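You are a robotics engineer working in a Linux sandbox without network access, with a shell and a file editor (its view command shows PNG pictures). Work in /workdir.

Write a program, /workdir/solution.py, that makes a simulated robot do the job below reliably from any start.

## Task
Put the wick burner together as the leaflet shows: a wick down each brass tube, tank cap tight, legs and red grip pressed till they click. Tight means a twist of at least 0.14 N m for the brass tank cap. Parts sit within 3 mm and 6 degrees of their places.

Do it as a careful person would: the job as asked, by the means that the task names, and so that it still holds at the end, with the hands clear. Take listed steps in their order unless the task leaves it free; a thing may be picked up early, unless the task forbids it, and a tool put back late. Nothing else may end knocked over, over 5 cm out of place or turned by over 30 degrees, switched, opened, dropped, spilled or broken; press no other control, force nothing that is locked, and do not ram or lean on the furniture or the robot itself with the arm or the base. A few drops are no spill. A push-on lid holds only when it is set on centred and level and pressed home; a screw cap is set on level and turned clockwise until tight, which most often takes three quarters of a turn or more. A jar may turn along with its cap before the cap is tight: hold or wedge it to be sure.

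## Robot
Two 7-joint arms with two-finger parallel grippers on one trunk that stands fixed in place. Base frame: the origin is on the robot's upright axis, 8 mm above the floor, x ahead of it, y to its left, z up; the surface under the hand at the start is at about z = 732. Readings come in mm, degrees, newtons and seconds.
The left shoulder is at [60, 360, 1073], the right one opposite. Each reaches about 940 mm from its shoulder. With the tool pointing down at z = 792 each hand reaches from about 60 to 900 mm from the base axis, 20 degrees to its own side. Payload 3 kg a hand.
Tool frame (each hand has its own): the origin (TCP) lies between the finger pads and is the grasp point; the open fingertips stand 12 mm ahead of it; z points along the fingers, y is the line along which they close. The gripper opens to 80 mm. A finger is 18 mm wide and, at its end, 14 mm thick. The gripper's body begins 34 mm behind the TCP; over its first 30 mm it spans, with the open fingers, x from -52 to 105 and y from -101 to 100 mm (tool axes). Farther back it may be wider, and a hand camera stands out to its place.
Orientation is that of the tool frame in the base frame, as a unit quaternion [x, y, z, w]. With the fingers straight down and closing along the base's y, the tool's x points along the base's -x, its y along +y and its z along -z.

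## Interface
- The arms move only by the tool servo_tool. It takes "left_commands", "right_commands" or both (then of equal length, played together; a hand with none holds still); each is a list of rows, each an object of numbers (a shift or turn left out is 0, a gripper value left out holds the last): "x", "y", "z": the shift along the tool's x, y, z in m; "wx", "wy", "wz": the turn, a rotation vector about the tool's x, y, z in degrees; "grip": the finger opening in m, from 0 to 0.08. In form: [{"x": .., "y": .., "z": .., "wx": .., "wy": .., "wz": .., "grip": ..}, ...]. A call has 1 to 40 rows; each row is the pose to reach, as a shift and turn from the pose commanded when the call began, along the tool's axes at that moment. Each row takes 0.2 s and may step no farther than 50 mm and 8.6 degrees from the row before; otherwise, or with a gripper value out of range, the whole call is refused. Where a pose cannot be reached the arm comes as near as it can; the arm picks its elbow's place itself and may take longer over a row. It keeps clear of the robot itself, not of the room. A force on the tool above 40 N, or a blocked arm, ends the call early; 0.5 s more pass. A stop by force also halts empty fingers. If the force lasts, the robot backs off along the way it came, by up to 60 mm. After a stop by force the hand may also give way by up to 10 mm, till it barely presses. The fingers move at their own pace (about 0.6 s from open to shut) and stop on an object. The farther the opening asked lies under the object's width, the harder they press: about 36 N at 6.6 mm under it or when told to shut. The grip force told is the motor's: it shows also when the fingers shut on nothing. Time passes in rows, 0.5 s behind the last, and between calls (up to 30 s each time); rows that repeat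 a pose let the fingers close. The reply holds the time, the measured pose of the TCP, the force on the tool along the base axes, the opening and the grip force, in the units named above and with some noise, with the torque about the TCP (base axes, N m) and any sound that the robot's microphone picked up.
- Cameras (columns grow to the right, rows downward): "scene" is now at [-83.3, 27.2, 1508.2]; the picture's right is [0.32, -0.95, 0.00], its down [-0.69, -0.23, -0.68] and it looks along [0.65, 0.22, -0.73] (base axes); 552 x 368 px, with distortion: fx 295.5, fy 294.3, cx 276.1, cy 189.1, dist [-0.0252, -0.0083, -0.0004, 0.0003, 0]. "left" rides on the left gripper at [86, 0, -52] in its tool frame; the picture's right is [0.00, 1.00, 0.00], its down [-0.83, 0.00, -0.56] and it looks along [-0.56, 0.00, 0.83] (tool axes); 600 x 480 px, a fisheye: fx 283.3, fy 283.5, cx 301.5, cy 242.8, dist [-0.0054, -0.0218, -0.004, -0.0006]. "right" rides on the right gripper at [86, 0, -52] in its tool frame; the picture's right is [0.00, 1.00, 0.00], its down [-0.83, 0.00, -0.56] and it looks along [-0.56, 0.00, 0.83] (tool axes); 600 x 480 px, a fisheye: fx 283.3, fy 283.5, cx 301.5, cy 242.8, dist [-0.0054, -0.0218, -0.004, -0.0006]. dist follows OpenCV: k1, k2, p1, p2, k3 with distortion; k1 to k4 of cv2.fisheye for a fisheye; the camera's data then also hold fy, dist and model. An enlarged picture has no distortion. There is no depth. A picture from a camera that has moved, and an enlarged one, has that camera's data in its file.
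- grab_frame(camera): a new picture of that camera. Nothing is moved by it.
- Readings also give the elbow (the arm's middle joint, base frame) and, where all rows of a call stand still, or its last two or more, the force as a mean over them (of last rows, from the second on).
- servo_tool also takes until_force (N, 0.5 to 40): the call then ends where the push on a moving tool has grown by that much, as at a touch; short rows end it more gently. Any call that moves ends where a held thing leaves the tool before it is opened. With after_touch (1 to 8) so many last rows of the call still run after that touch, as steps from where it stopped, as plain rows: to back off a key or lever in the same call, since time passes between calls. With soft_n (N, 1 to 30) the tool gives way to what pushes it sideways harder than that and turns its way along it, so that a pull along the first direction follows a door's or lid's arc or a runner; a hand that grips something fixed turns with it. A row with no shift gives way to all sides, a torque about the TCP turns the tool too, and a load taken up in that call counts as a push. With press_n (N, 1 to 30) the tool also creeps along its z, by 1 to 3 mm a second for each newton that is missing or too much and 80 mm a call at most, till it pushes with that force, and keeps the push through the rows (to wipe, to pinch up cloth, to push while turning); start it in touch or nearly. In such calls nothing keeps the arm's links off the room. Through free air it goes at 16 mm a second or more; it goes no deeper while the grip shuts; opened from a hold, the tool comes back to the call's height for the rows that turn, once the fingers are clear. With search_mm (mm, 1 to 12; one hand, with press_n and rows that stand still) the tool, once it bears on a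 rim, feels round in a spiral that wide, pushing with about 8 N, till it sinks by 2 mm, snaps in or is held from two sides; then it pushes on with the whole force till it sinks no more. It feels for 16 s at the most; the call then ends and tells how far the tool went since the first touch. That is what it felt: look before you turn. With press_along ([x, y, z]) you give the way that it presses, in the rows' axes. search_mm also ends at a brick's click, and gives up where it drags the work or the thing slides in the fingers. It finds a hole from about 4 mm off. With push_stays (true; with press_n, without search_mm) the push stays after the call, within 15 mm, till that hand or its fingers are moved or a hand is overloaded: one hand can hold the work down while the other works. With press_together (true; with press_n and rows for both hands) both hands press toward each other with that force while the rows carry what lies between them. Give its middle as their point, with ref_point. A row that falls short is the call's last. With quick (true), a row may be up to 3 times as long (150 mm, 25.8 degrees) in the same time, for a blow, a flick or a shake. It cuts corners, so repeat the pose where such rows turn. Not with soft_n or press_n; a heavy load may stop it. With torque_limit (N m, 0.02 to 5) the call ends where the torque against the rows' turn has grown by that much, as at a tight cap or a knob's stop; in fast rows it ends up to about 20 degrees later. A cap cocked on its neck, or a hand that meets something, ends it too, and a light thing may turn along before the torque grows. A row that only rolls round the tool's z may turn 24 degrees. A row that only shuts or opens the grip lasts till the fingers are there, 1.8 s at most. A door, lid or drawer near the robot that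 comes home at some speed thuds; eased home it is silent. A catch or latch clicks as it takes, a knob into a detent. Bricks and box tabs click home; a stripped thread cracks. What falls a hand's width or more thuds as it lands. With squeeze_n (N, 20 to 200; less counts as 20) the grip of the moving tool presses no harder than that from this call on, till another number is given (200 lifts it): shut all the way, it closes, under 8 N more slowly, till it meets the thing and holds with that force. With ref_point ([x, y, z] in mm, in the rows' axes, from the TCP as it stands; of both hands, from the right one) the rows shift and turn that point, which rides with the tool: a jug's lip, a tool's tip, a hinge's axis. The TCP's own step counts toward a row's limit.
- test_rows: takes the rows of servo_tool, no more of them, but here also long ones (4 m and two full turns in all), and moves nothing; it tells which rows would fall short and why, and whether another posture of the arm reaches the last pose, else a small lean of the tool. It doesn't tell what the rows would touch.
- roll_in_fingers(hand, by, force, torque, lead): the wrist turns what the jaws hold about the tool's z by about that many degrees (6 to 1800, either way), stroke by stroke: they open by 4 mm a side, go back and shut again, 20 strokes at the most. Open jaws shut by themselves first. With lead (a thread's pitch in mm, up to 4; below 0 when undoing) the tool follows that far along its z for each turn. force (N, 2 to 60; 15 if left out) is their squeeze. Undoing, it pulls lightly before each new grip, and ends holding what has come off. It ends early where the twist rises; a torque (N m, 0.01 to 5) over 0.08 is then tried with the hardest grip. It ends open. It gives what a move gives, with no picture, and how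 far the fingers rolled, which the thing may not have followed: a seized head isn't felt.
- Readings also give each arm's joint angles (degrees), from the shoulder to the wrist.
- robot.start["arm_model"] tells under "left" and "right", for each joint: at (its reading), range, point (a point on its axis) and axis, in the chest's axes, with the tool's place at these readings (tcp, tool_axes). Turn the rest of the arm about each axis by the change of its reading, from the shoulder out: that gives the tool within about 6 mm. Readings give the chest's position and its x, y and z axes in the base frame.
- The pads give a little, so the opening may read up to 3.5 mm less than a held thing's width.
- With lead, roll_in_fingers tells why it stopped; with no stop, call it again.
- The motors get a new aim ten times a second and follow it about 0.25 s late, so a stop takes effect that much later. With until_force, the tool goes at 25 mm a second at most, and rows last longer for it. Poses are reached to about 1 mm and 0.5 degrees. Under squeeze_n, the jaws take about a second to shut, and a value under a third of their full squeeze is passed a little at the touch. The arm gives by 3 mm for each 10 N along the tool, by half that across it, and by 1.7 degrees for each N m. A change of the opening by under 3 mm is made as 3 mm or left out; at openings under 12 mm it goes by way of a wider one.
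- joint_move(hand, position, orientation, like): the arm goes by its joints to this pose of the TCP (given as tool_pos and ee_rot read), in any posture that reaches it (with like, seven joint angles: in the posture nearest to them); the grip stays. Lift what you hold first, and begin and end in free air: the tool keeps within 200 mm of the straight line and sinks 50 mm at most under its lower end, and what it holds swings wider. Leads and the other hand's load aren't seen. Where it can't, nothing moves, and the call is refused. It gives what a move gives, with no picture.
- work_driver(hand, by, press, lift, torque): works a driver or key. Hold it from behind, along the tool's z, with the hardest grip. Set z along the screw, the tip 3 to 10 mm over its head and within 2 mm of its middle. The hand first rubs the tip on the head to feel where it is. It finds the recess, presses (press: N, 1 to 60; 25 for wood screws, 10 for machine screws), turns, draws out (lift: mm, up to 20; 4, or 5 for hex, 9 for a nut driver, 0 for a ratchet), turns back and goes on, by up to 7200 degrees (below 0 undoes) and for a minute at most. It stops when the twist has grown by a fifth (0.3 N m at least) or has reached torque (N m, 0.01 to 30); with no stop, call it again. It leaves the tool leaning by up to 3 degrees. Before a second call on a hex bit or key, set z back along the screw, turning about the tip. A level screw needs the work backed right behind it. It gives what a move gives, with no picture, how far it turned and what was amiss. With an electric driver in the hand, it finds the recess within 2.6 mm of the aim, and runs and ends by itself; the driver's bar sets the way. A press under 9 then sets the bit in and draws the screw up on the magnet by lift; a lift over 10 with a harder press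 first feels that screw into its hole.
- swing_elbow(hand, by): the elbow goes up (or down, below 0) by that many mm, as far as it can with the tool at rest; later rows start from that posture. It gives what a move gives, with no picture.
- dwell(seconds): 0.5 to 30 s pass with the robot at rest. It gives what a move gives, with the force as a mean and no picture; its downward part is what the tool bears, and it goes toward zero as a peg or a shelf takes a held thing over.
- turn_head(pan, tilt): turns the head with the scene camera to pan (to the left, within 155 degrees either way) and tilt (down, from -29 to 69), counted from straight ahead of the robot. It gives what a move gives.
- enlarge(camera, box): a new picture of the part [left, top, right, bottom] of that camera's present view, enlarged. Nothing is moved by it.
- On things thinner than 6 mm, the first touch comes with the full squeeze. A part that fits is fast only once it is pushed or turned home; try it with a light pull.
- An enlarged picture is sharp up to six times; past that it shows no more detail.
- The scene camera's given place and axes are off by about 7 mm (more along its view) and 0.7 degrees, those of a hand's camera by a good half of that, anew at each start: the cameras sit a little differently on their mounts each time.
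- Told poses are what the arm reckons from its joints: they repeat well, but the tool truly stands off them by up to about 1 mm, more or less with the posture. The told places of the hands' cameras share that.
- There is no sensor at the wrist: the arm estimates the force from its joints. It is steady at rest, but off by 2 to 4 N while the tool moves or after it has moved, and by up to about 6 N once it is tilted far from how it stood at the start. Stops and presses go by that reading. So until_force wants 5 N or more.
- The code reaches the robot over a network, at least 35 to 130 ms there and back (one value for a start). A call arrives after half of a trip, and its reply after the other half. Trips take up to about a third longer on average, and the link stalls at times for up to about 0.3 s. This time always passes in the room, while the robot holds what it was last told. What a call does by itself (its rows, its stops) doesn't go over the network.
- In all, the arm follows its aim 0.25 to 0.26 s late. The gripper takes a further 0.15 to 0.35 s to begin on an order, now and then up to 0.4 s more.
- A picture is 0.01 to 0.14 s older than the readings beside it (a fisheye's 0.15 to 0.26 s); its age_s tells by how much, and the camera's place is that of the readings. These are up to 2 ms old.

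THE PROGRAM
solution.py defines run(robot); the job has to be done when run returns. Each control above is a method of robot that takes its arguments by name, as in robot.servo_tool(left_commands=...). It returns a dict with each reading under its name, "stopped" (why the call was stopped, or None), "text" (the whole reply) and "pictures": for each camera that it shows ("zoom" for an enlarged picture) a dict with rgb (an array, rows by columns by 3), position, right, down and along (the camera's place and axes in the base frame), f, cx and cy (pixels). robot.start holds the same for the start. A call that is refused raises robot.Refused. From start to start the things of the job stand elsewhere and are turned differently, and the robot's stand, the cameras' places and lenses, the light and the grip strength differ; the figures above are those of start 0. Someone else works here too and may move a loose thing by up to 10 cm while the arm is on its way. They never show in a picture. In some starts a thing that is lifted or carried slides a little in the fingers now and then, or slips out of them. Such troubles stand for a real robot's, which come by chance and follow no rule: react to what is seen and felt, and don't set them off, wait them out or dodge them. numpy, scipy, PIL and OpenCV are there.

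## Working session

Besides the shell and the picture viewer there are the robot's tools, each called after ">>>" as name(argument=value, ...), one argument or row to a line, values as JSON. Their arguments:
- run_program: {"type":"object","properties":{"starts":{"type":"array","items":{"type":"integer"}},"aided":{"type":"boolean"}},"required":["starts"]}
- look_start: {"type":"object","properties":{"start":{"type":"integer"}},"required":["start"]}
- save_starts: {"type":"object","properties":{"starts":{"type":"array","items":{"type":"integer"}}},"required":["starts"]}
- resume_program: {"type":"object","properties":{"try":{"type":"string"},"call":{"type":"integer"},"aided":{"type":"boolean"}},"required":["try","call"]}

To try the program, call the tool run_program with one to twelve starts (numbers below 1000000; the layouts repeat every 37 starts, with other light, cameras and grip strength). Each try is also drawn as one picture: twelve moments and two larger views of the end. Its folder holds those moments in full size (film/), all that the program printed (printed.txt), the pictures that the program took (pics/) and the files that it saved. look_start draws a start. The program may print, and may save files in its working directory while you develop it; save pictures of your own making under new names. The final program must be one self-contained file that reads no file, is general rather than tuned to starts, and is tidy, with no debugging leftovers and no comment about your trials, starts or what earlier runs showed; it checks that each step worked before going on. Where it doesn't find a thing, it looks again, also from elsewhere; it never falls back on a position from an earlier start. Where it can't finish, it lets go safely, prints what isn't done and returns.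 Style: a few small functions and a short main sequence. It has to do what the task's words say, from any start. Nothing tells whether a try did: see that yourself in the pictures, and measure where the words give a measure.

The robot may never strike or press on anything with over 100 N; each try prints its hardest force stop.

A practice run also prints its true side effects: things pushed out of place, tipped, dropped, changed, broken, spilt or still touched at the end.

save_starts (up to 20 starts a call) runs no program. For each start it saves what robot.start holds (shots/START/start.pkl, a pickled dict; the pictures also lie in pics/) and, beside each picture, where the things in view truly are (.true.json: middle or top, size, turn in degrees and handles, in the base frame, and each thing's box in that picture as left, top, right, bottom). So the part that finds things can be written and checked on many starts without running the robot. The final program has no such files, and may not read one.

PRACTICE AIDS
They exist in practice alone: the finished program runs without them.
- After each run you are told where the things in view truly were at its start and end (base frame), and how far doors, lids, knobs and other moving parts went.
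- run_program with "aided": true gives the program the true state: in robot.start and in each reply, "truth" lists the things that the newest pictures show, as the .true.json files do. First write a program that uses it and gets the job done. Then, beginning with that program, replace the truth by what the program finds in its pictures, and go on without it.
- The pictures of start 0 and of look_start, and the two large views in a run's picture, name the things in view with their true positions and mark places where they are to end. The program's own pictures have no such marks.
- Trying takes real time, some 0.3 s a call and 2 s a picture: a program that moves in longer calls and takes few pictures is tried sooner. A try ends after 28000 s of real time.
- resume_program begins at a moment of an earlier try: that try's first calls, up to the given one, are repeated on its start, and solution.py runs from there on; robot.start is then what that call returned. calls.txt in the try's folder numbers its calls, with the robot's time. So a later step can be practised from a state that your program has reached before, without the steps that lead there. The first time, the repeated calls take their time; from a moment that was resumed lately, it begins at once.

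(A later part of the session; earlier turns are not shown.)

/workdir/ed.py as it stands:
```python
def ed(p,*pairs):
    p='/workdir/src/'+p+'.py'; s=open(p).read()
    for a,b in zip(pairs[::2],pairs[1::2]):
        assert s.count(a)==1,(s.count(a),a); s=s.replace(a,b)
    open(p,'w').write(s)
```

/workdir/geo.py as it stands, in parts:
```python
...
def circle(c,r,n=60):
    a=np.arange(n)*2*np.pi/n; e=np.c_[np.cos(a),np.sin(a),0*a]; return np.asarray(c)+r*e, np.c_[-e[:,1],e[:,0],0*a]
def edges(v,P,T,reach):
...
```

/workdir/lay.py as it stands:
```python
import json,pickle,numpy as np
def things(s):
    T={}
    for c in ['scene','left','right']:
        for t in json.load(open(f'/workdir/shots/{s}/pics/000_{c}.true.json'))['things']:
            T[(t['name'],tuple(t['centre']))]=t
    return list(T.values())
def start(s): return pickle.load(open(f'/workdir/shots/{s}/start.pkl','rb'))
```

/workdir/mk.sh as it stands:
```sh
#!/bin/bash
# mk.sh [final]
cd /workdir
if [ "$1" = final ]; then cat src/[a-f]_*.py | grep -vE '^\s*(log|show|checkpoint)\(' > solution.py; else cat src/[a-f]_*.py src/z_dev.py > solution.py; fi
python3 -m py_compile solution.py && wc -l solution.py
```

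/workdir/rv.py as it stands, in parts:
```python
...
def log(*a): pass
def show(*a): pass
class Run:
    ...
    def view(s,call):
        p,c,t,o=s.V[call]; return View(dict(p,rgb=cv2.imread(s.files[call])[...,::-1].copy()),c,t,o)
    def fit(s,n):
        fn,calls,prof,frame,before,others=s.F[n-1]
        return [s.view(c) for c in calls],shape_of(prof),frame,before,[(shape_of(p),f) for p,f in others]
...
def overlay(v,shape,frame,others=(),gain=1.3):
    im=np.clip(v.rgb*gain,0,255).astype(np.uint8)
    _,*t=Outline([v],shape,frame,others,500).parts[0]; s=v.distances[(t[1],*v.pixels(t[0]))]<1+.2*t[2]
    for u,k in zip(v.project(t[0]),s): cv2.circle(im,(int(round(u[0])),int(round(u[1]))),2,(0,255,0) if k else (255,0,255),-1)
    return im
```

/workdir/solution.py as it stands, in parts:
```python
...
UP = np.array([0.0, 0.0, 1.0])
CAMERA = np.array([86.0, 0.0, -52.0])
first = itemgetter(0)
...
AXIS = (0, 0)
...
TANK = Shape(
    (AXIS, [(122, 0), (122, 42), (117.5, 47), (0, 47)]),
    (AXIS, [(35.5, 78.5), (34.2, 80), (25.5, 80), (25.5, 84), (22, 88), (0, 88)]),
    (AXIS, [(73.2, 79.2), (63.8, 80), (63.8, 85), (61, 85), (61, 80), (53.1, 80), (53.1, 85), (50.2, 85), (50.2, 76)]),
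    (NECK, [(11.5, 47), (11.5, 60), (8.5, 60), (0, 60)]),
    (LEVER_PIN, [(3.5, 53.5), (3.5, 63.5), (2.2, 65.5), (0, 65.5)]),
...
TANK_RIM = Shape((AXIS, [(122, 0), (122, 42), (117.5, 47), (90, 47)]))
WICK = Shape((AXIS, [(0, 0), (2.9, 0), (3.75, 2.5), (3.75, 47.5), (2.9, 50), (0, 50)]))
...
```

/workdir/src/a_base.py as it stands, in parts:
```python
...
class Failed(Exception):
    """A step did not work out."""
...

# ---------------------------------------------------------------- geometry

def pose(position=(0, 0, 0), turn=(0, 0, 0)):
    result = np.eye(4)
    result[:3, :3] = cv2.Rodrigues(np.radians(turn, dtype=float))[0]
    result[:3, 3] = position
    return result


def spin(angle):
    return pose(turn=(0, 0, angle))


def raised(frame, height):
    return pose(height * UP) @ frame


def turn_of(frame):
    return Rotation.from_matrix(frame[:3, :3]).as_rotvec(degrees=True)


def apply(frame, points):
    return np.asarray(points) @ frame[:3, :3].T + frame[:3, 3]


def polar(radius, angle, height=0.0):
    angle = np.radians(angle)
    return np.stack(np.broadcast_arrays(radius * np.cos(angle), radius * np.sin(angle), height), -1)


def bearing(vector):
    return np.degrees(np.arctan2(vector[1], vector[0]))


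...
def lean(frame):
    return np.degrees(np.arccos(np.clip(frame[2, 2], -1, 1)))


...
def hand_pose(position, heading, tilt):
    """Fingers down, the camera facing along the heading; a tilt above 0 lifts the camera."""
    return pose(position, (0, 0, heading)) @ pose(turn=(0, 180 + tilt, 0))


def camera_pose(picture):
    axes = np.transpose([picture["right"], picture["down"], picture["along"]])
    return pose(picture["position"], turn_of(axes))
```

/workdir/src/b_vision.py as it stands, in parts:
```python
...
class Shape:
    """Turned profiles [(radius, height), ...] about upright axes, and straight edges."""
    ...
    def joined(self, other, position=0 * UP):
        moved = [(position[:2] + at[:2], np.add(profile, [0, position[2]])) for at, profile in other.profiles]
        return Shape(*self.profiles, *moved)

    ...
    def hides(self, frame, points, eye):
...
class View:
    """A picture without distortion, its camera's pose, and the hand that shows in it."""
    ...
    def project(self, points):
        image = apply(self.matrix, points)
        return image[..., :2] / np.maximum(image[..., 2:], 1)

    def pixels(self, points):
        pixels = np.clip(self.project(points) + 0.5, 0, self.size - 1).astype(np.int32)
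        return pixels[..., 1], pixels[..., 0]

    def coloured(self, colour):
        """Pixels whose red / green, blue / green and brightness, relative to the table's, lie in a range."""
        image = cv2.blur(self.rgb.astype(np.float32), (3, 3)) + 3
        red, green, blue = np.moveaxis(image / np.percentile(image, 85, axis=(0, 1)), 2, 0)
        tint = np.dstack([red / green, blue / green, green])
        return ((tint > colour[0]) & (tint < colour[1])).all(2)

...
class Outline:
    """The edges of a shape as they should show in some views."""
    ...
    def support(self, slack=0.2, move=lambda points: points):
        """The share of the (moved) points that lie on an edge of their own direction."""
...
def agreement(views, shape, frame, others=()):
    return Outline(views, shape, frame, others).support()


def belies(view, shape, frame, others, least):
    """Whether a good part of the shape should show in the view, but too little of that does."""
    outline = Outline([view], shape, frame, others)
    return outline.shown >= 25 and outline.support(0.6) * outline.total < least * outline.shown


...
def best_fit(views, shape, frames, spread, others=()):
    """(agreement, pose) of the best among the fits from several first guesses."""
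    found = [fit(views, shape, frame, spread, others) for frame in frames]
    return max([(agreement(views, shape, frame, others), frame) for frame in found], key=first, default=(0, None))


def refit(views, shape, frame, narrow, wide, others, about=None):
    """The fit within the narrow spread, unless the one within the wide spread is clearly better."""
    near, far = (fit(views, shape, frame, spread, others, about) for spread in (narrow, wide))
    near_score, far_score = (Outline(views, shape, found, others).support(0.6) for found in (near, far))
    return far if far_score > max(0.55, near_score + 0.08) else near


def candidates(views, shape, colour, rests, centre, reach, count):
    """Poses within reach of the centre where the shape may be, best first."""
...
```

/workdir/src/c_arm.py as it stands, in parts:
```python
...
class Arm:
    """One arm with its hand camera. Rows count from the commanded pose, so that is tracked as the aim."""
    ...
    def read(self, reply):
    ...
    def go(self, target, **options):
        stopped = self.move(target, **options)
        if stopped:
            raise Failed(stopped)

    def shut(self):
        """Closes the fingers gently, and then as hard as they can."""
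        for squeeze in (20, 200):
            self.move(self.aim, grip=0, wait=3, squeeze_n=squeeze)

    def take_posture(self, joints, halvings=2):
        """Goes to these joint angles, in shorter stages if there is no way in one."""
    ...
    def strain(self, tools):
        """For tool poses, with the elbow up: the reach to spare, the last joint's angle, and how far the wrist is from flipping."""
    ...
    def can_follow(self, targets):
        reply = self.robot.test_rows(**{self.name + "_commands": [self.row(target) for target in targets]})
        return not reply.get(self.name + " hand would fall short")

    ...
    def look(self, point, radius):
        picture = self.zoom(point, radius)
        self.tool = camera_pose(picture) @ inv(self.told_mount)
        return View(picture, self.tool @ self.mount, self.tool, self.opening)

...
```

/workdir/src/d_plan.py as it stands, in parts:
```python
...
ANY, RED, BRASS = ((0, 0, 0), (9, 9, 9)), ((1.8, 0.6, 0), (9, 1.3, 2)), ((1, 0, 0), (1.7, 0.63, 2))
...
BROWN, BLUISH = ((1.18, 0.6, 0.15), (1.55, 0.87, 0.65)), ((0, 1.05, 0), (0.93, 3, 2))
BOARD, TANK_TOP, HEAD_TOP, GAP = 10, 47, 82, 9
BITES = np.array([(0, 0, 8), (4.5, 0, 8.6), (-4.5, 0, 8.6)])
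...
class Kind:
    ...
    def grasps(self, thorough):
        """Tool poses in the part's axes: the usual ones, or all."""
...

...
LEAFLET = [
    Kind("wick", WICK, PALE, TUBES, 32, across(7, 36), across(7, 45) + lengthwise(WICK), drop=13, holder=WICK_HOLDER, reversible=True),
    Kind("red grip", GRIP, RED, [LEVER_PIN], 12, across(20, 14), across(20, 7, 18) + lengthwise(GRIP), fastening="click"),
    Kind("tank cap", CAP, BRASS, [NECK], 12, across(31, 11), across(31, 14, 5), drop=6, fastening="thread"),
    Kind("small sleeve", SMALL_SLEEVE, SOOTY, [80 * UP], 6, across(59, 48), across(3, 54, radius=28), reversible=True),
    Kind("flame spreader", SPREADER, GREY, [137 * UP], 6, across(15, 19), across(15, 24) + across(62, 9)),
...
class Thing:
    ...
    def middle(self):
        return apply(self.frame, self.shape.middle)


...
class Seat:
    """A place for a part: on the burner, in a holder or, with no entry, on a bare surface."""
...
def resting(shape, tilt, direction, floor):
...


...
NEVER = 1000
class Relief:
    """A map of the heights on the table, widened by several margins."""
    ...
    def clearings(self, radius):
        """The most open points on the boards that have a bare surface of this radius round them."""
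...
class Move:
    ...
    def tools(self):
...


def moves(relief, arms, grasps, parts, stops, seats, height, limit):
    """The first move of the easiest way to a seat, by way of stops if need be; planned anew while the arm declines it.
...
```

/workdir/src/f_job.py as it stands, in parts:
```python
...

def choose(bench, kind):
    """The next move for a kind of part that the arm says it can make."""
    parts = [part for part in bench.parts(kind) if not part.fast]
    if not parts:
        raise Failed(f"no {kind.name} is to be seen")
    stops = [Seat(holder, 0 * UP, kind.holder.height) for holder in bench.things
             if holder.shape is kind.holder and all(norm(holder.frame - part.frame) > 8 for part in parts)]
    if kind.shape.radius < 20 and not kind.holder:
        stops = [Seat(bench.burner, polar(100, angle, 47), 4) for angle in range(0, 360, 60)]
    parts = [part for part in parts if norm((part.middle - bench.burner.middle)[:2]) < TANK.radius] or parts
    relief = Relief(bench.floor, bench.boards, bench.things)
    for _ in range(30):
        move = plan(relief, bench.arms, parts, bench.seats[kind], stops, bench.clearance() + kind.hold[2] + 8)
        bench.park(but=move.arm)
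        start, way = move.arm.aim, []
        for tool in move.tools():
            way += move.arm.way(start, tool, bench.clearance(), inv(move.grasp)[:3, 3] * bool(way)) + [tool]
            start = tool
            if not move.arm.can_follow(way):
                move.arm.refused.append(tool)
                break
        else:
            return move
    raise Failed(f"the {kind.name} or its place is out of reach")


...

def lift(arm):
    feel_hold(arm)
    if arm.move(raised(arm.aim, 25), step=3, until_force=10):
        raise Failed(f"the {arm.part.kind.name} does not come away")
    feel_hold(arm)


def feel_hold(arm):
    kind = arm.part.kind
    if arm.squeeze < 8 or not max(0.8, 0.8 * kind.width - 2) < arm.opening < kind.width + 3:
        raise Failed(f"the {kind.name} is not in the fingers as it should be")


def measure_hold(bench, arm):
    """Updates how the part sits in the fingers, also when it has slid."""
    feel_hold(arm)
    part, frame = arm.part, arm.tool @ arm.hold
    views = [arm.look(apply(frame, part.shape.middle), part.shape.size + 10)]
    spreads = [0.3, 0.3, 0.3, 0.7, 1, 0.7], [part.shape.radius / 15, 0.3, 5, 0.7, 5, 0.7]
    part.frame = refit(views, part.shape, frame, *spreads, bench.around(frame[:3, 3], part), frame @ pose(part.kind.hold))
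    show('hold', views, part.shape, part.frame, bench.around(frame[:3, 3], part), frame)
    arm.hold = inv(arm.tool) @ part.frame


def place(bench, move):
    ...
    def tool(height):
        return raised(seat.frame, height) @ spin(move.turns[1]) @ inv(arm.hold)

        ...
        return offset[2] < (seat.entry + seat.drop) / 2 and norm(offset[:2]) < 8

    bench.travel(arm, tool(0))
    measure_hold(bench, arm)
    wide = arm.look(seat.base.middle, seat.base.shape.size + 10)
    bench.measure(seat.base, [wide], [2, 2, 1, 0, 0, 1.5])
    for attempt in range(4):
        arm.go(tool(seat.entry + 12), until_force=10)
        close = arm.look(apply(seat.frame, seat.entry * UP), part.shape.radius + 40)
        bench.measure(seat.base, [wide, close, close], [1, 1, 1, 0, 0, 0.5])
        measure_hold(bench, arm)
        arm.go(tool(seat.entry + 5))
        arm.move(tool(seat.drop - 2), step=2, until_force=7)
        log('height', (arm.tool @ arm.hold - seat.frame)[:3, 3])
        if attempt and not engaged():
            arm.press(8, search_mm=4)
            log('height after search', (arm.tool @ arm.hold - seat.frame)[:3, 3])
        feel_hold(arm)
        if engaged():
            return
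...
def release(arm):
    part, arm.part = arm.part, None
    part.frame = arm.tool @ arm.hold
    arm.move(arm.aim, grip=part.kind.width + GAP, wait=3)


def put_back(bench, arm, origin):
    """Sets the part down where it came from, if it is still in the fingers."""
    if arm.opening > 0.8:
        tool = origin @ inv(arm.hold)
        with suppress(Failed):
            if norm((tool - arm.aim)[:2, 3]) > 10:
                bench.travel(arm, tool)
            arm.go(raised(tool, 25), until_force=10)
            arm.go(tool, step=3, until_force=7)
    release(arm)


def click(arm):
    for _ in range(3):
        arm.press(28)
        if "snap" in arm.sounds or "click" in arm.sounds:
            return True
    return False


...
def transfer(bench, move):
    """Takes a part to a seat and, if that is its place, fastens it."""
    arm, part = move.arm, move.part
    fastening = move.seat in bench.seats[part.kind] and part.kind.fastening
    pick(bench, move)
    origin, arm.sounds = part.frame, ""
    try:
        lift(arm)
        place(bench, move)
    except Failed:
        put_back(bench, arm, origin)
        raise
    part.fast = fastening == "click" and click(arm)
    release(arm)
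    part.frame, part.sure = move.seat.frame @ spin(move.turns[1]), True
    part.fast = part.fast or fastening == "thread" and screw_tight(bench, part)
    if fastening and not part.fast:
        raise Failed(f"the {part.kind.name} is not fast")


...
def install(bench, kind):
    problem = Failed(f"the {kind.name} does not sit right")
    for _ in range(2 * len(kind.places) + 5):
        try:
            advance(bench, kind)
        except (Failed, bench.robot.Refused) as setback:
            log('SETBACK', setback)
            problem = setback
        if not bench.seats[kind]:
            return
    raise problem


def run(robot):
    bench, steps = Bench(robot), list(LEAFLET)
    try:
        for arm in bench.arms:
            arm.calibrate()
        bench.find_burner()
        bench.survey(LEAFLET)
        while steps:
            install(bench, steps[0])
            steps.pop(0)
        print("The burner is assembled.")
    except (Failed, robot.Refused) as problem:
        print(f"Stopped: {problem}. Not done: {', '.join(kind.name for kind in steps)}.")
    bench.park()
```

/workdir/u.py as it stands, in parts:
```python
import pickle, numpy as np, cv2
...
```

```bash
cd /workdir && cat > src/e_bench.py <<'EOF'
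# ---------------------------------------------------------- finding things

class Bench:
    """The arms, and what they have seen of the things on the table."""

    def __init__(self, robot):
        self.robot, self.arms = robot, [Arm(robot, "left"), Arm(robot, "right")]
        self.burner, self.floor = Thing(TANK, None), 740
        self.things, self.boards = [], np.empty((0, 3))
        self.seats = {kind: [Seat(self.burner, pose(place), kind.entry, kind.drop) for place in kind.places] for kind in LEAFLET}

    def parts(self, kind):
        return [thing for thing in self.things if thing.kind is kind]

    def missing(self, kind):
        return len(self.seats[kind]) - len(self.parts(kind))

    def near(self, points, margin):
        return [thing for thing in self.things if norm((points - thing.middle)[..., :2], axis=-1).min() < thing.shape.size + margin]

    def around(self, centre, but=None):
        """What may hide something at the centre."""
        return [(thing.shape, thing.frame) for thing in self.near(centre, 130) if thing is not but]

    def clearance(self, carrier=None, target=None):
        """A height above all things or, for an arm that carries a part, above those along its way."""
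        things = self.near(np.linspace(carrier.aim, target)[:, :3, 3], 180) if carrier else self.things
        tops = [apply(thing.frame, thing.shape.edges[:, :3])[:, 2].max() for thing in things if all(thing is not arm.part for arm in self.arms)]
        return 25 + max([self.floor + (100 if carrier else 160), *tops])

    def park(self, but=None):
        for arm in self.arms:
            if arm.twisted or arm is not but and norm(arm.aim - arm.home) > 5:
                self.go_home(arm)

    def go_home(self, arm):
        with suppress(OutOfReach):
            self.cross(arm, arm.home)
        arm.take_posture(arm.plain)

    def travel(self, arm, target, opening=None):
        """Brings the hand to above the target, starting afresh from home if the arm winds up on the way."""
        with suppress(OutOfReach):
            self.cross(arm, target, opening)
            if not arm.twisted or arm.can_follow([target]):
                return
        self.go_home(arm)
        self.cross(arm, target, opening)

    def cross(self, arm, target, opening=None):
        load, step = (apply(arm.hold, arm.part.shape.edges[:, :3]), 20) if arm.part else (0 * UP, 45)
        *way, last = arm.way(arm.aim, target, self.clearance(arm.part and arm, target), load)
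        for tool in way:
            if norm(tool - arm.aim) > 1:
                arm.go(tool, step=step, wait=0)
        arm.go(last, step=step, grip=opening)

    def views(self, centre, radius, slant=10, screens=()):
        """Pictures of a place from two sides, at about that slant from straight above, and past the screens."""
        arm = min(self.arms, key=lambda arm: abs(norm((centre - arm.shoulder)[:2]) - 450))
        back = pose(-CAMERA - (250 + 0.65 * radius) * np.array([-0.35, 0, 0.937]))
        self.park(but=arm)
        views = []
        for side in (1, -1):
            options = []
            for swivel, tilt in itertools.product((45, 60, 75), range(40, -50, -10)):
                tool = hand_pose(centre, bearing(centre - arm.shoulder) + side * swivel, tilt) @ back
                spare, _, ease = arm.strain(tool)
                cramped = max(0, 20 - spare, 120 - norm((apply(tool, -207 * UP) - arm.shoulder)[:2]) / 2, 20 - 100 * ease)
                hidden = any(shape.hides(frame, [centre], apply(tool, CAMERA))[0] for shape, frame in screens)
                options.append((abs(20 - tilt - slant) + swivel / 2 + 3 * cramped + 70 * hidden, tool))
            with suppress(OutOfReach):
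                self.travel(arm, min(options, key=first)[1], 80)
            views.append(arm.look(centre, radius))
        return views

    def stations(self):
        """Places to look at round the burner, with their radius; those beside it first."""
        ahead = (bearing(self.burner.frame[:3, 0]) + 45) % 90 - 45
        spots = [(300, 100), (300, -100), (90, 180), (520, 90), (520, -90), (330, 50), (330, -50)]
        return [(self.burner.frame[:3, 3] + polar(distance, ahead + angle, 20), 230) for distance, angle in spots]

    def tank_guesses(self):
        """Where the tank was last seen, and where the head's camera shows one."""
        if self.things:
            yield self.burner.frame
        for pan in (0, 25, -25):
            self.park()
            self.robot.turn_head(pan=pan, tilt=47)
            picture = self.robot.grab_frame(camera="scene")["pictures"]["scene"]
            yield from candidates([View(picture, camera_pose(picture))], TANK_RIM, BLUISH, [pose(self.floor * UP)], (700, 0), 600, 1)

    def find_burner(self):
        """Finds the burner's round head, and then its turn from the posts that stand round it."""
        burner = self.burner
        head = Shape(*[profile for profile in burner.shape.profiles if norm(profile[0][:2]) < 10])
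        posts = Shape(*[profile for profile in burner.shape.profiles if norm(profile[0][:2]) > 10])
        for guess in self.tank_guesses():
            views = self.views(apply(guess, 40 * UP), 160)
            heads = candidates(views, head, ANY, [pose((self.floor + up) * UP) for up in (-12, 0, 12)], guess[:3, 3], 90, 4)
            _, axis = best_fit(views, head, heads, [4, 4, 6, 0, 0, 0])
            turned = max((axis @ spin(turn) for turn in range(0, 360, 3)), key=lambda frame: agreement(views, posts, frame, [(head, axis)]))
            score, frame = best_fit(views, burner.shape, [turned, guess], [1, 1, 2, 0, 0, 2])
            show('burner', views, burner.shape, frame)
            if score > 0.4:
                burner.frame, burner.sure, self.floor = frame, True, frame[2, 3]
                self.things[:1] = [burner]
                return
        raise Lost("the tank is not to be seen")

    def note_board(self, views, centre):
        grid = np.moveaxis(np.mgrid[-240:240:2, -240:240:2, 0:1][..., 0], 0, -1) + [*centre[:2], self.floor + BOARD]
        brown = np.all([view.coloured(BROWN)[view.pixels(grid)] for view in views], 0)
        brown = np.uint8(cv2.blur(brown.astype(np.float32), (5, 5)) > 0.7)
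        _, patches = cv2.connectedComponents(cv2.dilate(brown, np.ones((21, 21))))
        if brown.any():
            board = np.argwhere((brown * patches == np.bincount(patches[brown > 0]).argmax()).T)
            self.boards = np.vstack([self.boards, grid[cv2.fillConvexPoly(0 * brown, cv2.convexHull(board), 1) > 0]])

    def sightings(self, views, kind, shape, tilts, levels, centre, reach, guesses=()):
        """(agreement, pose) of the parts of a kind that show in the views and are not known yet, best first."""
        turns = range(0, 360, 15) if shape.round else range(0, 120, 4)
        rests = [resting(shape, tilt, turn, self.floor + level) for level in levels
                 for tilt in (tilts if shape.round else [0]) for turn in (turns if tilt or not shape.round else [0])]
        found = []
        for frame in [*guesses, *candidates(views, shape, kind.colour, rests, centre, reach, len(kind.places) + 5)]:
            doubt = 6 * (lean(frame) > 5)
            found.append(best_fit(views, shape, [frame], [2, 2, len(levels), doubt, doubt, max(doubt, 2)], self.around(frame[:3, 3])))
        taken = [part.middle for part in self.parts(kind)]
        for score, frame in sorted(found, key=first, reverse=True):
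            if score > 0.4 and all(norm((apply(frame, kind.shape.middle) - middle)[:2]) > 15 for middle in taken):
                taken.append(apply(frame, kind.shape.middle))
                yield score, frame

    def levels(self, centre):
        """Of the surfaces near the centre on which a part may rest."""
        return (0, BOARD, TANK_TOP, HEAD_TOP) if self.burner in self.near(centre, 0) else (0, BOARD)

    def inspect(self, kind, frame):
        """Looks closely at a part that seems to be at the frame, and notes how it really lies."""
        centre = apply(frame, kind.shape.middle)
        views = self.views(centre, kind.shape.size + 25, 30, self.around(centre))
        score, frame = next(self.sightings(views, kind, kind.shape, (0, 15, 30, 90), self.levels(centre), centre, 0, [frame]), (0, frame))
        show('inspect', views, kind.shape, frame)
        if score > 0.55:
            self.things.append(Thing(kind.shape, frame, kind))

    def survey(self):
        """Looks round the burner until all parts have been seen as they are laid out."""
        for number, (centre, radius) in enumerate(self.stations()):
            kinds = sorted(filter(self.missing, LEAFLET), key=lambda kind: -kind.shape.radius)
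            if not kinds:
                return
            views = self.views(centre, radius)
            if number < 2:
                self.note_board(views, centre)
            for kind in kinds:
                shape, levels = (kind.shape.joined(kind.holder), [BOARD]) if kind.holder else (kind.shape, (0, BOARD))
                may_lie = not kind.holder and shape.radius < 30
                seen = self.sightings(views, kind, shape, (0, 20, 90) if may_lie else [0], levels, centre, radius + 30)
                for score, frame in list(seen)[:self.missing(kind) + 1]:
                    log('survey', kind.name, round(score, 2), frame[:3, 3].round(), round(lean(frame)), self.missing(kind))
                    if self.missing(kind) and may_lie:
                        self.inspect(kind, frame)
                    elif self.missing(kind):
                        self.things.append(Thing(shape, frame, kind))

    def seek(self, kind, *places):
        """Looks for a part that has strayed: at the places, on the burner, and all round it."""
        tilts = (0, 20, 55, 75, 90) + (145, 180) * (not kind.reversible)
        for centre, radius in [*places, (self.burner.middle, 140), *self.stations()]:
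            if self.missing(kind):
                seen = self.sightings(self.views(centre, radius), kind, kind.shape, tilts, self.levels(centre), centre, radius)
                for score, frame in itertools.islice(seen, 3):
                    log('seek', kind.name, round(score, 2), frame[:3, 3].round(), round(lean(frame)), self.missing(kind))
                    if self.missing(kind):
                        self.inspect(kind, frame)

    def catch_up(self, kind):
        """Looks for whatever may no longer be where it was seen."""
        if not self.burner.sure:
            self.find_burner()
        for part in [thing for thing in self.things if thing.kind and not thing.sure]:
            self.unhold(part)
            self.things.remove(part)
            self.inspect(part.kind, part.frame)
            self.seek(part.kind, (np.r_[part.middle[:2], self.floor + 30], 100 + part.shape.size))
        if not self.parts(kind):
            self.seek(kind)
        if not self.parts(kind):
            raise Lost(f"a {kind.name} is not to be seen")

    def unhold(self, part):
        """From now on, a part and its holder count as two things."""
        if part.shape is not part.kind.shape:
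            part.shape = part.kind.shape
            self.things.append(Thing(part.kind.holder, part.frame))

    def measure(self, thing, views, spread):
        """Updates a thing's pose from new views of it."""
        others = self.around(thing.middle, thing)
        frame = fit(views, thing.shape, thing.frame, spread, others)
        show('measure', views, thing.shape, frame, others, thing.frame)
        if any(belies(view, thing.shape, frame, others, 0.55 if thing.kind else 0.33) for view in views):
            thing.sure = False
            raise Failed(f"the {thing.kind.name if thing.kind else 'burner'} is not where it should be")
        thing.frame = frame


EOF
cat > e3.py <<'EOF'
from ed import ed
s=open('src/f_job.py').read()
a=s.index('def choose('); b=s.index('def lift(')
s=s[:a]+'''def stops_for(bench, kind, relief):
    """Where a part may be set down to be taken anew: on a board, on the tank or in an empty holder."""
    burner, shape = bench.burner, kind.shape
    rests = [resting(shape, 90, turn, 0) for turn in range(0, 180 if kind.reversible else 360, 45) if shape.radius < 30]
    rests += [np.eye(4)] * (not kind.holder)
    stops = [Seat(burner, inv(burner.frame) @ pose(point) @ rest) for point in relief.clearings(min(shape.size, 35) + 12) for rest in rests]
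    stops += [Seat(burner, pose(polar(100, turn, TANK_TOP))) for turn in range(0, 360, 60) if shape.size < 20]
    return stops + [Seat(holder, np.eye(4), kind.holder.height) for holder in bench.things
                    if holder.shape is kind.holder and all(norm(holder.frame - part.frame) > 8 for part in bench.parts(kind))]


def feasible(bench, move):
    """Asks the arm whether it can make the move, and notes a pose that it declines."""
    bench.park(but=move.arm)
    start, way = move.arm.aim, []
    for tool in move.tools():
        way += move.arm.way(start, tool, bench.clearance(), inv(move.grasp.tool)[:3, 3] * bool(way)) + [tool]
        start = tool
        if not move.arm.can_follow(way):
            move.arm.refused.append(tool)
            return False
    return True


def choose(bench, kind):
    """The next move for a kind of part: a plain one if there is one. Parts that have left their holders come first."""
    parts = [part for part in bench.parts(kind) if not part.fast]
    parts = [part for part in parts if part.shape is kind.shape] or parts
    relief = Relief(bench.floor, bench.boards, bench.things)
    height = bench.clearance() + kind.holds[0].tool[2, 3] + 8
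    for thorough in (False, True) if parts else ():
        stops, limit = (stops_for(bench, kind, relief), NEVER) if thorough else ([], 50)
        for move in moves(relief, bench.arms, kind.grasps(thorough), parts, stops, bench.seats[kind], height, limit):
            if feasible(bench, move):
                return move
    raise Failed(f"there is no way to bring the {kind.name} to its place")


def pick(bench, move):
    arm, part, kind, grasp = move.arm, move.part, move.part.kind, move.grasp.tool
    part.frame = part.frame @ move.turns[0]
    doubt = 3 if lean(part.frame) > 5 else 0.7 * bool(kind.holder)
    spread = np.array([2, 2, 1.5, doubt, doubt, max(doubt, 1)])
    bench.travel(arm, part.frame @ grasp, move.grasp.width + GAP)
    views = [arm.look(part.middle, part.shape.size + 20)]
    bench.measure(part, views, spread)
    arm.go(raised(part.frame @ grasp, 45), until_force=10)
    views.append(arm.look(part.middle, part.shape.size + 8))
    bench.measure(part, views, spread)
    part.sure = False
    arm.go(raised(part.frame @ grasp, 36))
    arm.move(part.frame @ grasp, step=3, until_force=7)
    if arm.tool[2, 3] > (part.frame @ grasp)[2, 3] + 3:
        arm.refused.append(part.frame @ grasp)
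        raise Failed(f"something is in the way at the {kind.name}")
    arm.shut()
    bench.unhold(part)
    error = inv(arm.tool) @ part.frame @ grasp
    arm.part, arm.width = part, move.grasp.width
    arm.hold = pose(error[:3, 3] * [1, 0, 1], turn_of(error) * [0, 1, 0]) @ inv(grasp)


'''+s[b:]
a=s.index('def put_back('); b=s.index('def click(')
s=s[:a]+'''def set_down(bench, arm, frame):
    """Brings the part, if it is still held, as near to the frame as may be, lowers it until it touches and lets go."""
    tool = frame @ inv(arm.hold)
    with suppress(Failed):
        if arm.opening > 0.8:
            if norm((tool - arm.aim)[:2, 3]) > 10 or norm(turn_of(inv(tool) @ arm.aim)) > 10:
                bench.travel(arm, tool)
            arm.go(raised(tool, 25), until_force=10)
    with suppress(Failed):
        if arm.opening > 0.8:
            arm.go(raised(arm.aim, tool[2, 3] - arm.aim[2, 3] - 1), step=3, until_force=6)
    release(arm)


'''+s[b:]
open('src/f_job.py','w').write(s)
ed('f_job',
'''    kind = arm.part.kind
    if arm.squeeze < 8 or not max(0.8, 0.8 * kind.width - 2) < arm.opening < kind.width + 3:
        raise Failed(f"the {kind.name} is''','''    if arm.squeeze < 8 or not max(0.8, 0.8 * arm.width - 2) < arm.opening < arm.width + 3:
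        raise Failed(f"the {arm.part.kind.name} is''',
'''    part.frame = refit(views, part.shape, frame, *spreads, bench.around(frame[:3, 3], part), frame @ pose(part.kind.hold))
''','''    pinch = pose(apply(arm.tool, BITES[0]), turn_of(frame))
    part.frame = refit(views, part.shape, frame, *spreads, bench.around(frame[:3, 3], part), pinch)
''',
'raised(seat.frame, height) @ spin(move.turns[1])','raised(seat.frame, height) @ move.turns[1]',
'''        bench.measure(seat.base, [wide, close, close], [1, 1, 1, 0, 0, 0.5])
        measure_hold(bench, arm)
''','''        bench.measure(seat.base, [wide, close, close], [1, 1, 1, 0, 0, 0.5])
''',
'''        close = arm.look(apply(seat''','''        measure_hold(bench, arm)
        close = arm.look(apply(seat''',
'grip=part.kind.width + GAP','grip=arm.width + GAP',
'''        lift(arm)
        place(bench, move)
    except Failed:
        put_back(bench, arm, origin)
''','''        lift(arm)
        if not move.seat.entry:
            return set_down(bench, arm, move.seat.frame @ move.turns[1])
        place(bench, move)
    except (Failed, bench.robot.Refused):
        set_down(bench, arm, origin)
''',
'move.seat.frame @ spin(move.turns[1]), True','move.seat.frame @ move.turns[1], True',
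'2 * len(kind.places) + 5','2 * len(kind.places) + 8',
'''            problem = setback
''','''            problem, bench.burner.sure = setback, False
''',
'bench.survey(LEAFLET)','bench.survey()',
'''    except (Failed, robot.Refused) as problem:''','''    except (Failed, Lost, robot.Refused) as problem:''',
'''    bench.park()''','''    with suppress(Failed, robot.Refused):
        bench.park()''')
ed('a_base','''# ---------------------------------------------------------------- geometry''','''class Lost(Exception):
    """A thing is nowhere to be seen."""


# ---------------------------------------------------------------- geometry''')
EOF
python3 e3.py && ./mk.sh
cat > t15.py <<'EOF'
# replay of the survey on logged runs -> S/<run>.pkl
from rv import *
from lay import start
import os,time
os.makedirs('S',exist_ok=True)
class Rob: start=start(0)
def bench_of(r):
    b=Bench(Rob); fn,calls,prof,frame,*_=r.F[0]; b.burner.frame=frame; b.floor=frame[2,3]; b.things=[b.burner]
    first_pick=next(f[1][0] for f in r.F if 'measure' in f[0])
    C=[c for c in sorted(r.V) if calls[1]<c<first_pick]; P=list(zip(C[::2],C[1::2]))
    def views(centre,radius,*a):
        def off(p):
            k,cam,*_=r.V[p[0]]; q=apply(inv(cam),centre)
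            return norm(k['f']*q[:2]/q[2]+[k['cx']-300,k['cy']-300])/300+abs(np.log(300*q[2]/k['f']/radius))
        p=min(P,key=off); return [r.view(c) for c in p]
    b.views=views; return b
if __name__=='__main__':
  import rv
  for name in sys.argv[1:]:
    r=Run(name); b=bench_of(r); L=[]
    rv.log=lambda *a: L.append('%s%.0f'%(a[1].split()[-1][:2],100*a[2])+('/%d'%a[4] if a[4] else '')+('x' if not a[5] else ''))
    rv.show=lambda n,v,s,f,*a: L.append('(%.0f/%d)'%(100*agreement(v,s,f),lean(f)))
    t=time.time(); b.survey(); print(name,' '.join(L),'MISSING',[k.name for k in LEAFLET if b.missing(k)],'%.0fs'%(time.time()-t),flush=True)
    pickle.dump((b.floor,b.boards,[(t.kind and t.kind.name,t.frame) for t in b.things]),open('S/%s.pkl'%name,'wb'))
EOF
export OMP_NUM_THREADS=1 OPENBLAS_NUM_THREADS=1; (python3 t15.py 019_start{39,43,48,49,55,56,61} > o1.txt 2>&1 & python3 t15.py 019_start{64,68,74} 020_start{1,3,5,8} > o2.txt 2>&1; wait); cat o1.txt o2.txt | sed -E 's/wi([0-9]+)/\1/g'
```

```text
1255 solution.py
019_start39 ri69 71 69 68 68 68 68 67 61 45x ja69 sl60 sp69 sp53x sl68/11 (76/12) ca63/3 (74/0) gr64/2 (78/0) le63 le60 le55 MISSING [] 48s
019_start43 ri71 70 70 70 69 67 66 63 62 ja77 sl77 sp81 sl73 (72/0) sl46/82x ca70/8 (85/0) gr57/94 (68/87) le67 le63 le61 MISSING [] 50s
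019_start48 ri65 70 69 68 66 63 63 62 60 44x ja63 sl65 sp70 sp49x sl58/13 (74/14) ca66/4 (75/0) gr66 (72/0) le51 le50 le50 MISSING [] 54s
019_start49 ri66 67 66 66 65 64 64 62 61 ja71 sl67 sp78 sl73/17 (69/17) ca71/31 (81/32) gr65 (78/0) le67 le60 le60 MISSING [] 48s
019_start55 ri68 64 64 63 62 61 61 60 56 43x ja70 sl70 sp79 sl78 (81/0) ca70/17 (86/0) gr57 (77/0) le57 le56 le56 MISSING [] 44s
/workdir/t15.py:14: RuntimeWarning: invalid value encountered in log
  return norm(k['f']*q[:2]/q[2]+[k['cx']-300,k['cy']-300])/300+abs(np.log(300*q[2]/k['f']/radius))
019_start56 ri64 63 62 61 61 60 59 58 58 41x ja64 sl56 sp73 sl61 (60/0) ca62/12 (76/0) gr48/87 (61/88) le54 le53 le52 MISSING [] 44s
019_start61 ri60 59 58 58 58 57 56 54 48 45x ja72 sl66 sp81 sl75 (75/0) ca73/3 (82/0) gr56/87 (70/90) le58 le58 le53 MISSING [] 41s
019_start64 ri66 69 68 65 65 65 62 62 60 43x ja62 sl61 sp76 sp55x sl66/2 (72/0) ca66/15 (81/0) gr53/77 (69/86) le60 le55 le52 MISSING [] 49s
019_start68 ri70 70 70 70 69 67 66 65 61 ja71 sl67 sp74 sp55x sl79 (80/0) ca62/18 (74/0) gr73/3 (79/0) le64 le63 le56 MISSING [] 45s
019_start74 ri61 57 56 55 54 54 54 53 40 ja67 sl69 sp76 sp42x sl73 (78/0) ca70/11 (64/0) gr64 (61/0) le59 le58 le56 MISSING [] 58s
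020_start1 ri70 73 72 70 68 67 66 66 64 ja57 sl59 sp64 sp57x sl62 (86/0) ca65/17 (83/0) gr58 (76/0) le56 le55 le51 MISSING [] 50s
020_start3 ri70 63 61 59 57 56 55 55 54 41x ja79 sl63 sp82 sl80 (79/0) ca66 (70/0) gr69 (78/0) le69 le68 le62 MISSING [] 43s
020_start5 ri64 67 67 66 64 64 62 61 59 ja72 sl71 sp77 sl68 (76/0) sl63/77x ca69/14 (72/1) gr72/1 (75/0) le62 le61 le60 MISSING [] 52s
020_start8 ri65 sl48/91 (4/90) 66 66 66 64 64 63 60 60 42x ja69 sl71 sp81 sl71 (73/0) ca71/14 (70/1) gr68/3 (65/0) le59 le57 le55 MISSING [] 47s
```

```bash
cd /workdir && cat > t16.py <<'EOF'
from rv import *
from lay import start
import time
class Rob: start=start(0)
K={k.name:k for k in LEAFLET}
def bench_at(D,k):
    d=D[k]; b=Bench(Rob); b.floor=d['floor']; b.boards=d['boards']
    for n,prof,f in d['things']:
        if not b.things: b.burner.frame=f; b.things=[b.burner]
        else: b.things.append(Thing(K[n].shape if n and not K[n].holder else Shape(*prof),f@spin(-30*(n=='pan ring')),K.get(n)))
    for e in D[:k]:
        if e['kind']==d['kind'] and e['truth']: sh=K[e['kind']].shape; b.things.append(Thing(Shape((AXIS,[(0,0),(.5,0),(.5,.5)])),pose(e['truth']['centre']),K[e['kind']]))
    return b
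if __name__=='__main__':
  OUT={}
  for s in sys.argv[2:]:
    r=Run('020_start'+s); D=pickle.load(open(r.dir+'/DR.pkl','rb'))
    for k,d in enumerate(D):
        if (d['kind']=='wick')!=(sys.argv[1]=='w'): continue
        b=bench_at(D,k); kind=K[d['kind']]; t=time.time()
        tilts=(0,20,55,75,90)+(145,180)*(not kind.reversible)
        S=list(b.sightings([r.view(c) for c in d['views']],kind,kind.shape,tilts,b.levels(d['spot']),d['spot'],125))[:4]
        c=np.array(d['truth']['centre']) if d['truth'] else 0*UP
        out=['%.0f/%d%s'%(100*sc,lean(f),'*%.0f'%norm(apply(f,kind.shape.middle)-c) if norm(apply(f,kind.shape.middle)-c)<30 else '') for sc,f in S]
        hit=[f for sc,f in S if norm(apply(f,kind.shape.middle)-c)<30]
        cl=''
        if d['close']:
            sc,f=next(b.sightings([r.view(x) for x in d['close']],kind,kind.shape,(0,15,30,90),b.levels(c),c,0,hit[:1]),(0,np.eye(4)))
            cl='close %.0f/%d err %.1f'%(100*sc,lean(f),norm(apply(f,kind.shape.middle)-c)); OUT[s,k]=(sc,f,S)
        print(s,k,kind.name,d['truth'] and d['truth']['tilt'],out,cl,'%.0fs'%(time.time()-t),flush=True)
  pickle.dump(OUT,open('S/drop%s%s.pkl'%(sys.argv[1],sys.argv[2]),'wb'))
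EOF
export OMP_NUM_THREADS=1 OPENBLAS_NUM_THREADS=1; (timeout 1500 python3 t16.py w 1 3 > o1.txt 2>&1 & timeout 1500 python3 t16.py w 5 8 > o2.txt 2>&1; wait); cat o1.txt o2.txt
```

```text
1 0 wick 90 ['88/86*2', '72/83'] close 75/90 err 1.8 15s
1 1 wick 90 ['62/22', '54/49', '52/48'] close 48/12 err 69.0 30s
1 2 wick 90 ['86/86*4', '66/77', '58/27'] close 80/89 err 1.6 14s
1 3 wick 90 ['53/14'] close 0/0 err 1070.7 37s
1 4 wick 18 ['46/14*4'] close 53/17 err 2.5 32s
1 5 wick 1 ['60/8', '53/27', '48/23'] close 45/11 err 4.9 31s
1 6 wick 90 ['77/91*1', '67/92'] close 78/90 err 2.4 16s
1 7 wick 90 ['89/92*2'] close 81/89 err 2.8 17s
3 0 wick 0 ['80/0*1', '59/9', '55/81'] close 82/0 err 0.8 16s
3 1 wick 1 ['78/0*4', '50/20', '41/18'] close 82/0 err 1.1 27s
3 2 wick 70 ['87/68*4', '60/20', '47/0'] close 86/69 err 1.6 32s
3 3 wick 90 ['73/75', '48/25'] close 49/24 err 67.0 32s
3 4 wick 90 ['90/90*3'] close 79/89 err 0.9 15s
3 5 wick 23 ['69/21*1', '59/0', '58/20', '44/22'] close 85/22 err 0.7 35s
3 6 wick 90 ['83/91*3'] close 85/90 err 0.5 16s
3 7 wick 90 ['65/69', '63/96*2', '63/88'] close 74/92 err 0.9 17s
5 0 wick 1 ['83/0*7', '66/25', '64/15'] close 83/0 err 1.4 32s
5 1 wick 21 ['73/21*2', '63/14', '61/23', '55/80'] close 77/21 err 0.9 15s
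5 2 wick 90 ['80/92*5'] close 76/91 err 3.7 17s
5 3 wick 90 ['72/62*15', '66/20*20', '56/20', '47/19'] close 82/89 err 3.7 35s
5 4 wick 90 ['66/13', '62/16', '51/20'] close 86/89 err 0.5 30s
5 5 wick 90 ['81/96*9', '75/22*25'] close 80/89 err 1.9 12s
5 6 wick 0 ['70/0*6'] close 81/0 err 2.5 13s
5 7 wick 90 ['84/92*5'] close 85/90 err 2.4 17s
8 0 wick 114 ['68/89', '67/61*12', '40/92'] close 69/64 err 4.4 14s
8 1 wick 0 ['77/0*2', '70/73', '45/52'] close 77/0 err 1.2 12s
8 2 wick 0 ['77/0*2', '74/67'] close 76/0 err 0.9 11s
8 3 wick 106 ['65/8*29', '63/74', '49/15*27'] close 54/19 err 16.9 13s
8 4 wick 0 ['75/0*3'] close 74/0 err 2.0 31s
8 5 wick 90 ['71/79*7'] close 66/79 err 3.9 14s
8 6 wick 90 ['82/89*0'] close 74/86 err 1.9 16s
8 7 wick 90 ['77/90*1'] close 77/90 err 0.4 18s
```

```bash
cd /workdir && cat > t17.py <<'EOF'
from t16 import *
ims=[]
for s,k in [('1',3),('1',5),('5',3),('5',4),('8',3),('3',7)]:
    r=Run('020_start'+s); D=pickle.load(open(r.dir+'/DR.pkl','rb')); d=D[k]; c=np.array(d['truth']['centre']); o=[]
    for call in d['views']+d['close']:
        v=r.view(call); im=cv2.blur(v.rgb.astype(np.float32),(3,3))+3; w=np.percentile(im,85,axis=(0,1)); p=im[v.pixels(c)]/w; o.append('%.2f %.2f %.2f w%s'%(p[0]/p[1],p[2]/p[1],p[1],w.round()))
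        i=v.rgb.copy(); cv2.circle(i,tuple(v.project(c).astype(int).tolist()),70,(255,0,0),1); ims.append(i)
    print(s,k,' | '.join(o))
grid(ims,'v/a.png',8,.33,None,1.2)
EOF
python3 t17.py
```

```text
1 3 1.03 0.96 0.89 w[170. 164. 150.] | 1.03 0.97 0.85 w[156. 151. 138.] | 1.01 0.98 0.92 w[153. 145. 130.] | 1.03 0.96 0.87 w[173. 167. 153.]
1 5 1.00 0.98 0.78 w[157. 151. 139.] | 1.01 0.98 0.72 w[173. 167. 153.] | 1.01 0.97 0.36 w[152. 144. 129.] | 1.02 0.98 0.59 w[145. 138. 123.]
5 3 1.01 1.00 1.12 w[127. 126. 116.] | 1.02 1.00 1.14 w[150. 149. 137.] | 1.02 1.00 1.42 w[115. 115. 106.] | 1.02 1.00 1.46 w[131. 132. 122.]
5 4 1.00 0.94 0.66 w[142. 140. 129.] | 1.00 0.98 0.81 w[134. 133. 122.] | 1.03 0.97 0.85 w[114. 114. 104.] | 1.01 0.99 0.96 w[114. 115. 105.]
8 3 1.03 0.95 0.71 w[166. 151. 135.] | 1.00 0.96 0.57 w[159. 146. 130.] | 0.92 0.74 1.00 w[98. 82. 94.] | 1.01 0.93 0.74 w[109. 100.  90.]
3 7 1.01 0.98 0.87 w[185. 181. 170.] | 1.01 0.98 0.78 w[215. 211. 199.] | 1.02 0.97 0.79 w[190. 185. 173.] | 1.00 0.98 0.94 w[179. 174. 164.]
```

View /workdir/v/a.png

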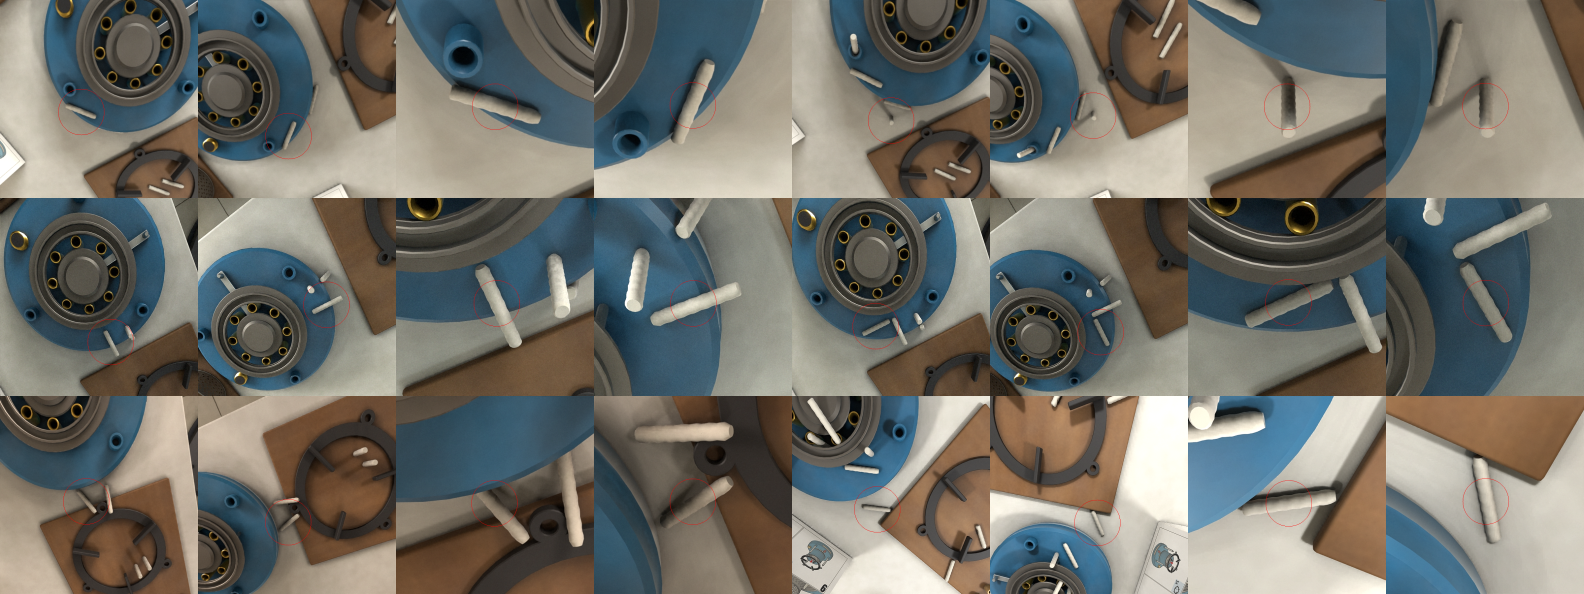

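```bash
cd /workdir && cat > t18.py <<'EOF'
from t16 import *
def feats(views,f,others):
    o=Outline(views,WICK,f,others); a=f[:3,2]
    sk=apply(f,np.c_[np.zeros((9,2)),np.linspace(5,45,9)])
    br=[np.median(v.rgb[v.pixels(sk)][:,1]) for v in views]
    return '%.2f %s shift %.2f %.2f bright %s'%(o.support(),['%.2f'%agreement([v],WICK,f,others) for v in views],*[o.support(.2,lambda p:p+s*a) for s in(-30,30)],br)
r=Run('019_start39')
for n,f in enumerate(r.F,1):
    if 'inspect' in f[0] and n>4:
        v,sh,fr,_,_=r.fit(n); print(f[0],fr[:3,3],round(lean(fr)),feats(v,fr,()))
for p in ('1','5'):
  for (s,k),(sc,f,S) in pickle.load(open('S/dropw%s.pkl'%p,'rb')).items():
    if sc>.55 and k%2:
        r=Run('020_start'+s); D=pickle.load(open(r.dir+'/DR.pkl','rb')); b=bench_at(D,k)
        print(s,k,feats([r.view(x) for x in D[k]['close']],f,b.around(f[:3,3])))
EOF
python3 t18.py
```

```text
o015_inspect [ 761.6 -135.5  921.8] 0 0.04 ['0.05', '0.03'] shift 0.03 0.08 bright [np.float64(58.0), np.float64(62.0)]
o016_inspect [ 897.8 -109.4  743.6] 94 0.70 ['0.83', '0.62'] shift 0.41 0.15 bright [np.float64(103.0), np.float64(108.0)]
1 7 0.81 ['0.84', '0.75'] shift 0.35 0.23 bright [np.float64(177.0), np.float64(147.0)]
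3 1 0.82 ['0.82', '0.82'] shift 0.31 0.24 bright [np.float64(81.0), np.float64(170.0)]
3 5 0.85 ['0.88', '0.82'] shift 0.17 0.21 bright [np.float64(96.0), np.float64(80.0)]
3 7 0.74 ['0.84', '0.66'] shift 0.18 0.20 bright [np.float64(138.0), np.float64(164.0)]
5 1 0.77 ['0.79', '0.76'] shift 0.24 0.22 bright [np.float64(82.0), np.float64(130.0)]
5 3 0.82 ['0.84', '0.80'] shift 0.22 0.22 bright [np.float64(154.0), np.float64(174.0)]
5 5 0.80 ['0.86', '0.73'] shift 0.22 0.20 bright [np.float64(145.0), np.float64(144.0)]
5 7 0.85 ['0.82', '0.89'] shift 0.29 0.22 bright [np.float64(155.0), np.float64(96.0)]
8 1 0.77 ['0.80', '0.73'] shift 0.30 0.26 bright [np.float64(143.0), np.float64(114.0)]
8 5 0.66 ['0.70', '0.62'] shift 0.17 0.19 bright [np.float64(151.0), np.float64(163.0)]
8 7 0.77 ['0.74', '0.81'] shift 0.24 0.26 bright [np.float64(129.0), np.float64(135.0)]
```

```bash
cd /workdir && cat > t19.py <<'EOF'
from t16 import *
r=Run('019_start39'); print([c for c in r.V if 92<c<125])
floor,boards,T=pickle.load(open('S/019_start39.pkl','rb'))
b=Bench(Rob); b.floor=floor; b.boards=boards; b.burner.frame=T[0][1]; b.things=[b.burner]+[Thing(K[n].shape,f,K[n]) for n,f in T[1:]]
C=[c for c in r.V if 92<c<125]; views=[r.view(c) for c in C[2:4]]; kind=K['wick']; spot=np.array([761,-135,floor+30])
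S=list(b.sightings(views,kind,WICK,(0,20,55,75,90),b.levels(spot),spot,125))
for sc,f in S: print(round(sc,2),apply(f,WICK.middle),round(lean(f)))
v,sh,fr,_,_=r.fit(16)
ims=[overlay(x,WICK,fr) for x in v]+[overlay(x,WICK,S[0][1]) for x in views]
grid(ims,'v/a.png',4,.62)
EOF
python3 t19.py
```

```text
[97, 99, 103, 105, 110, 112, 118, 120]
0.7 [ 786.5 -184.6  840.2] 21
0.67 [ 867.8 -245.8  811.7] 25
0.55 [ 672.1 -212.9  842.2] 0
0.49 [ 807.9 -183.2  810.1] 19
```

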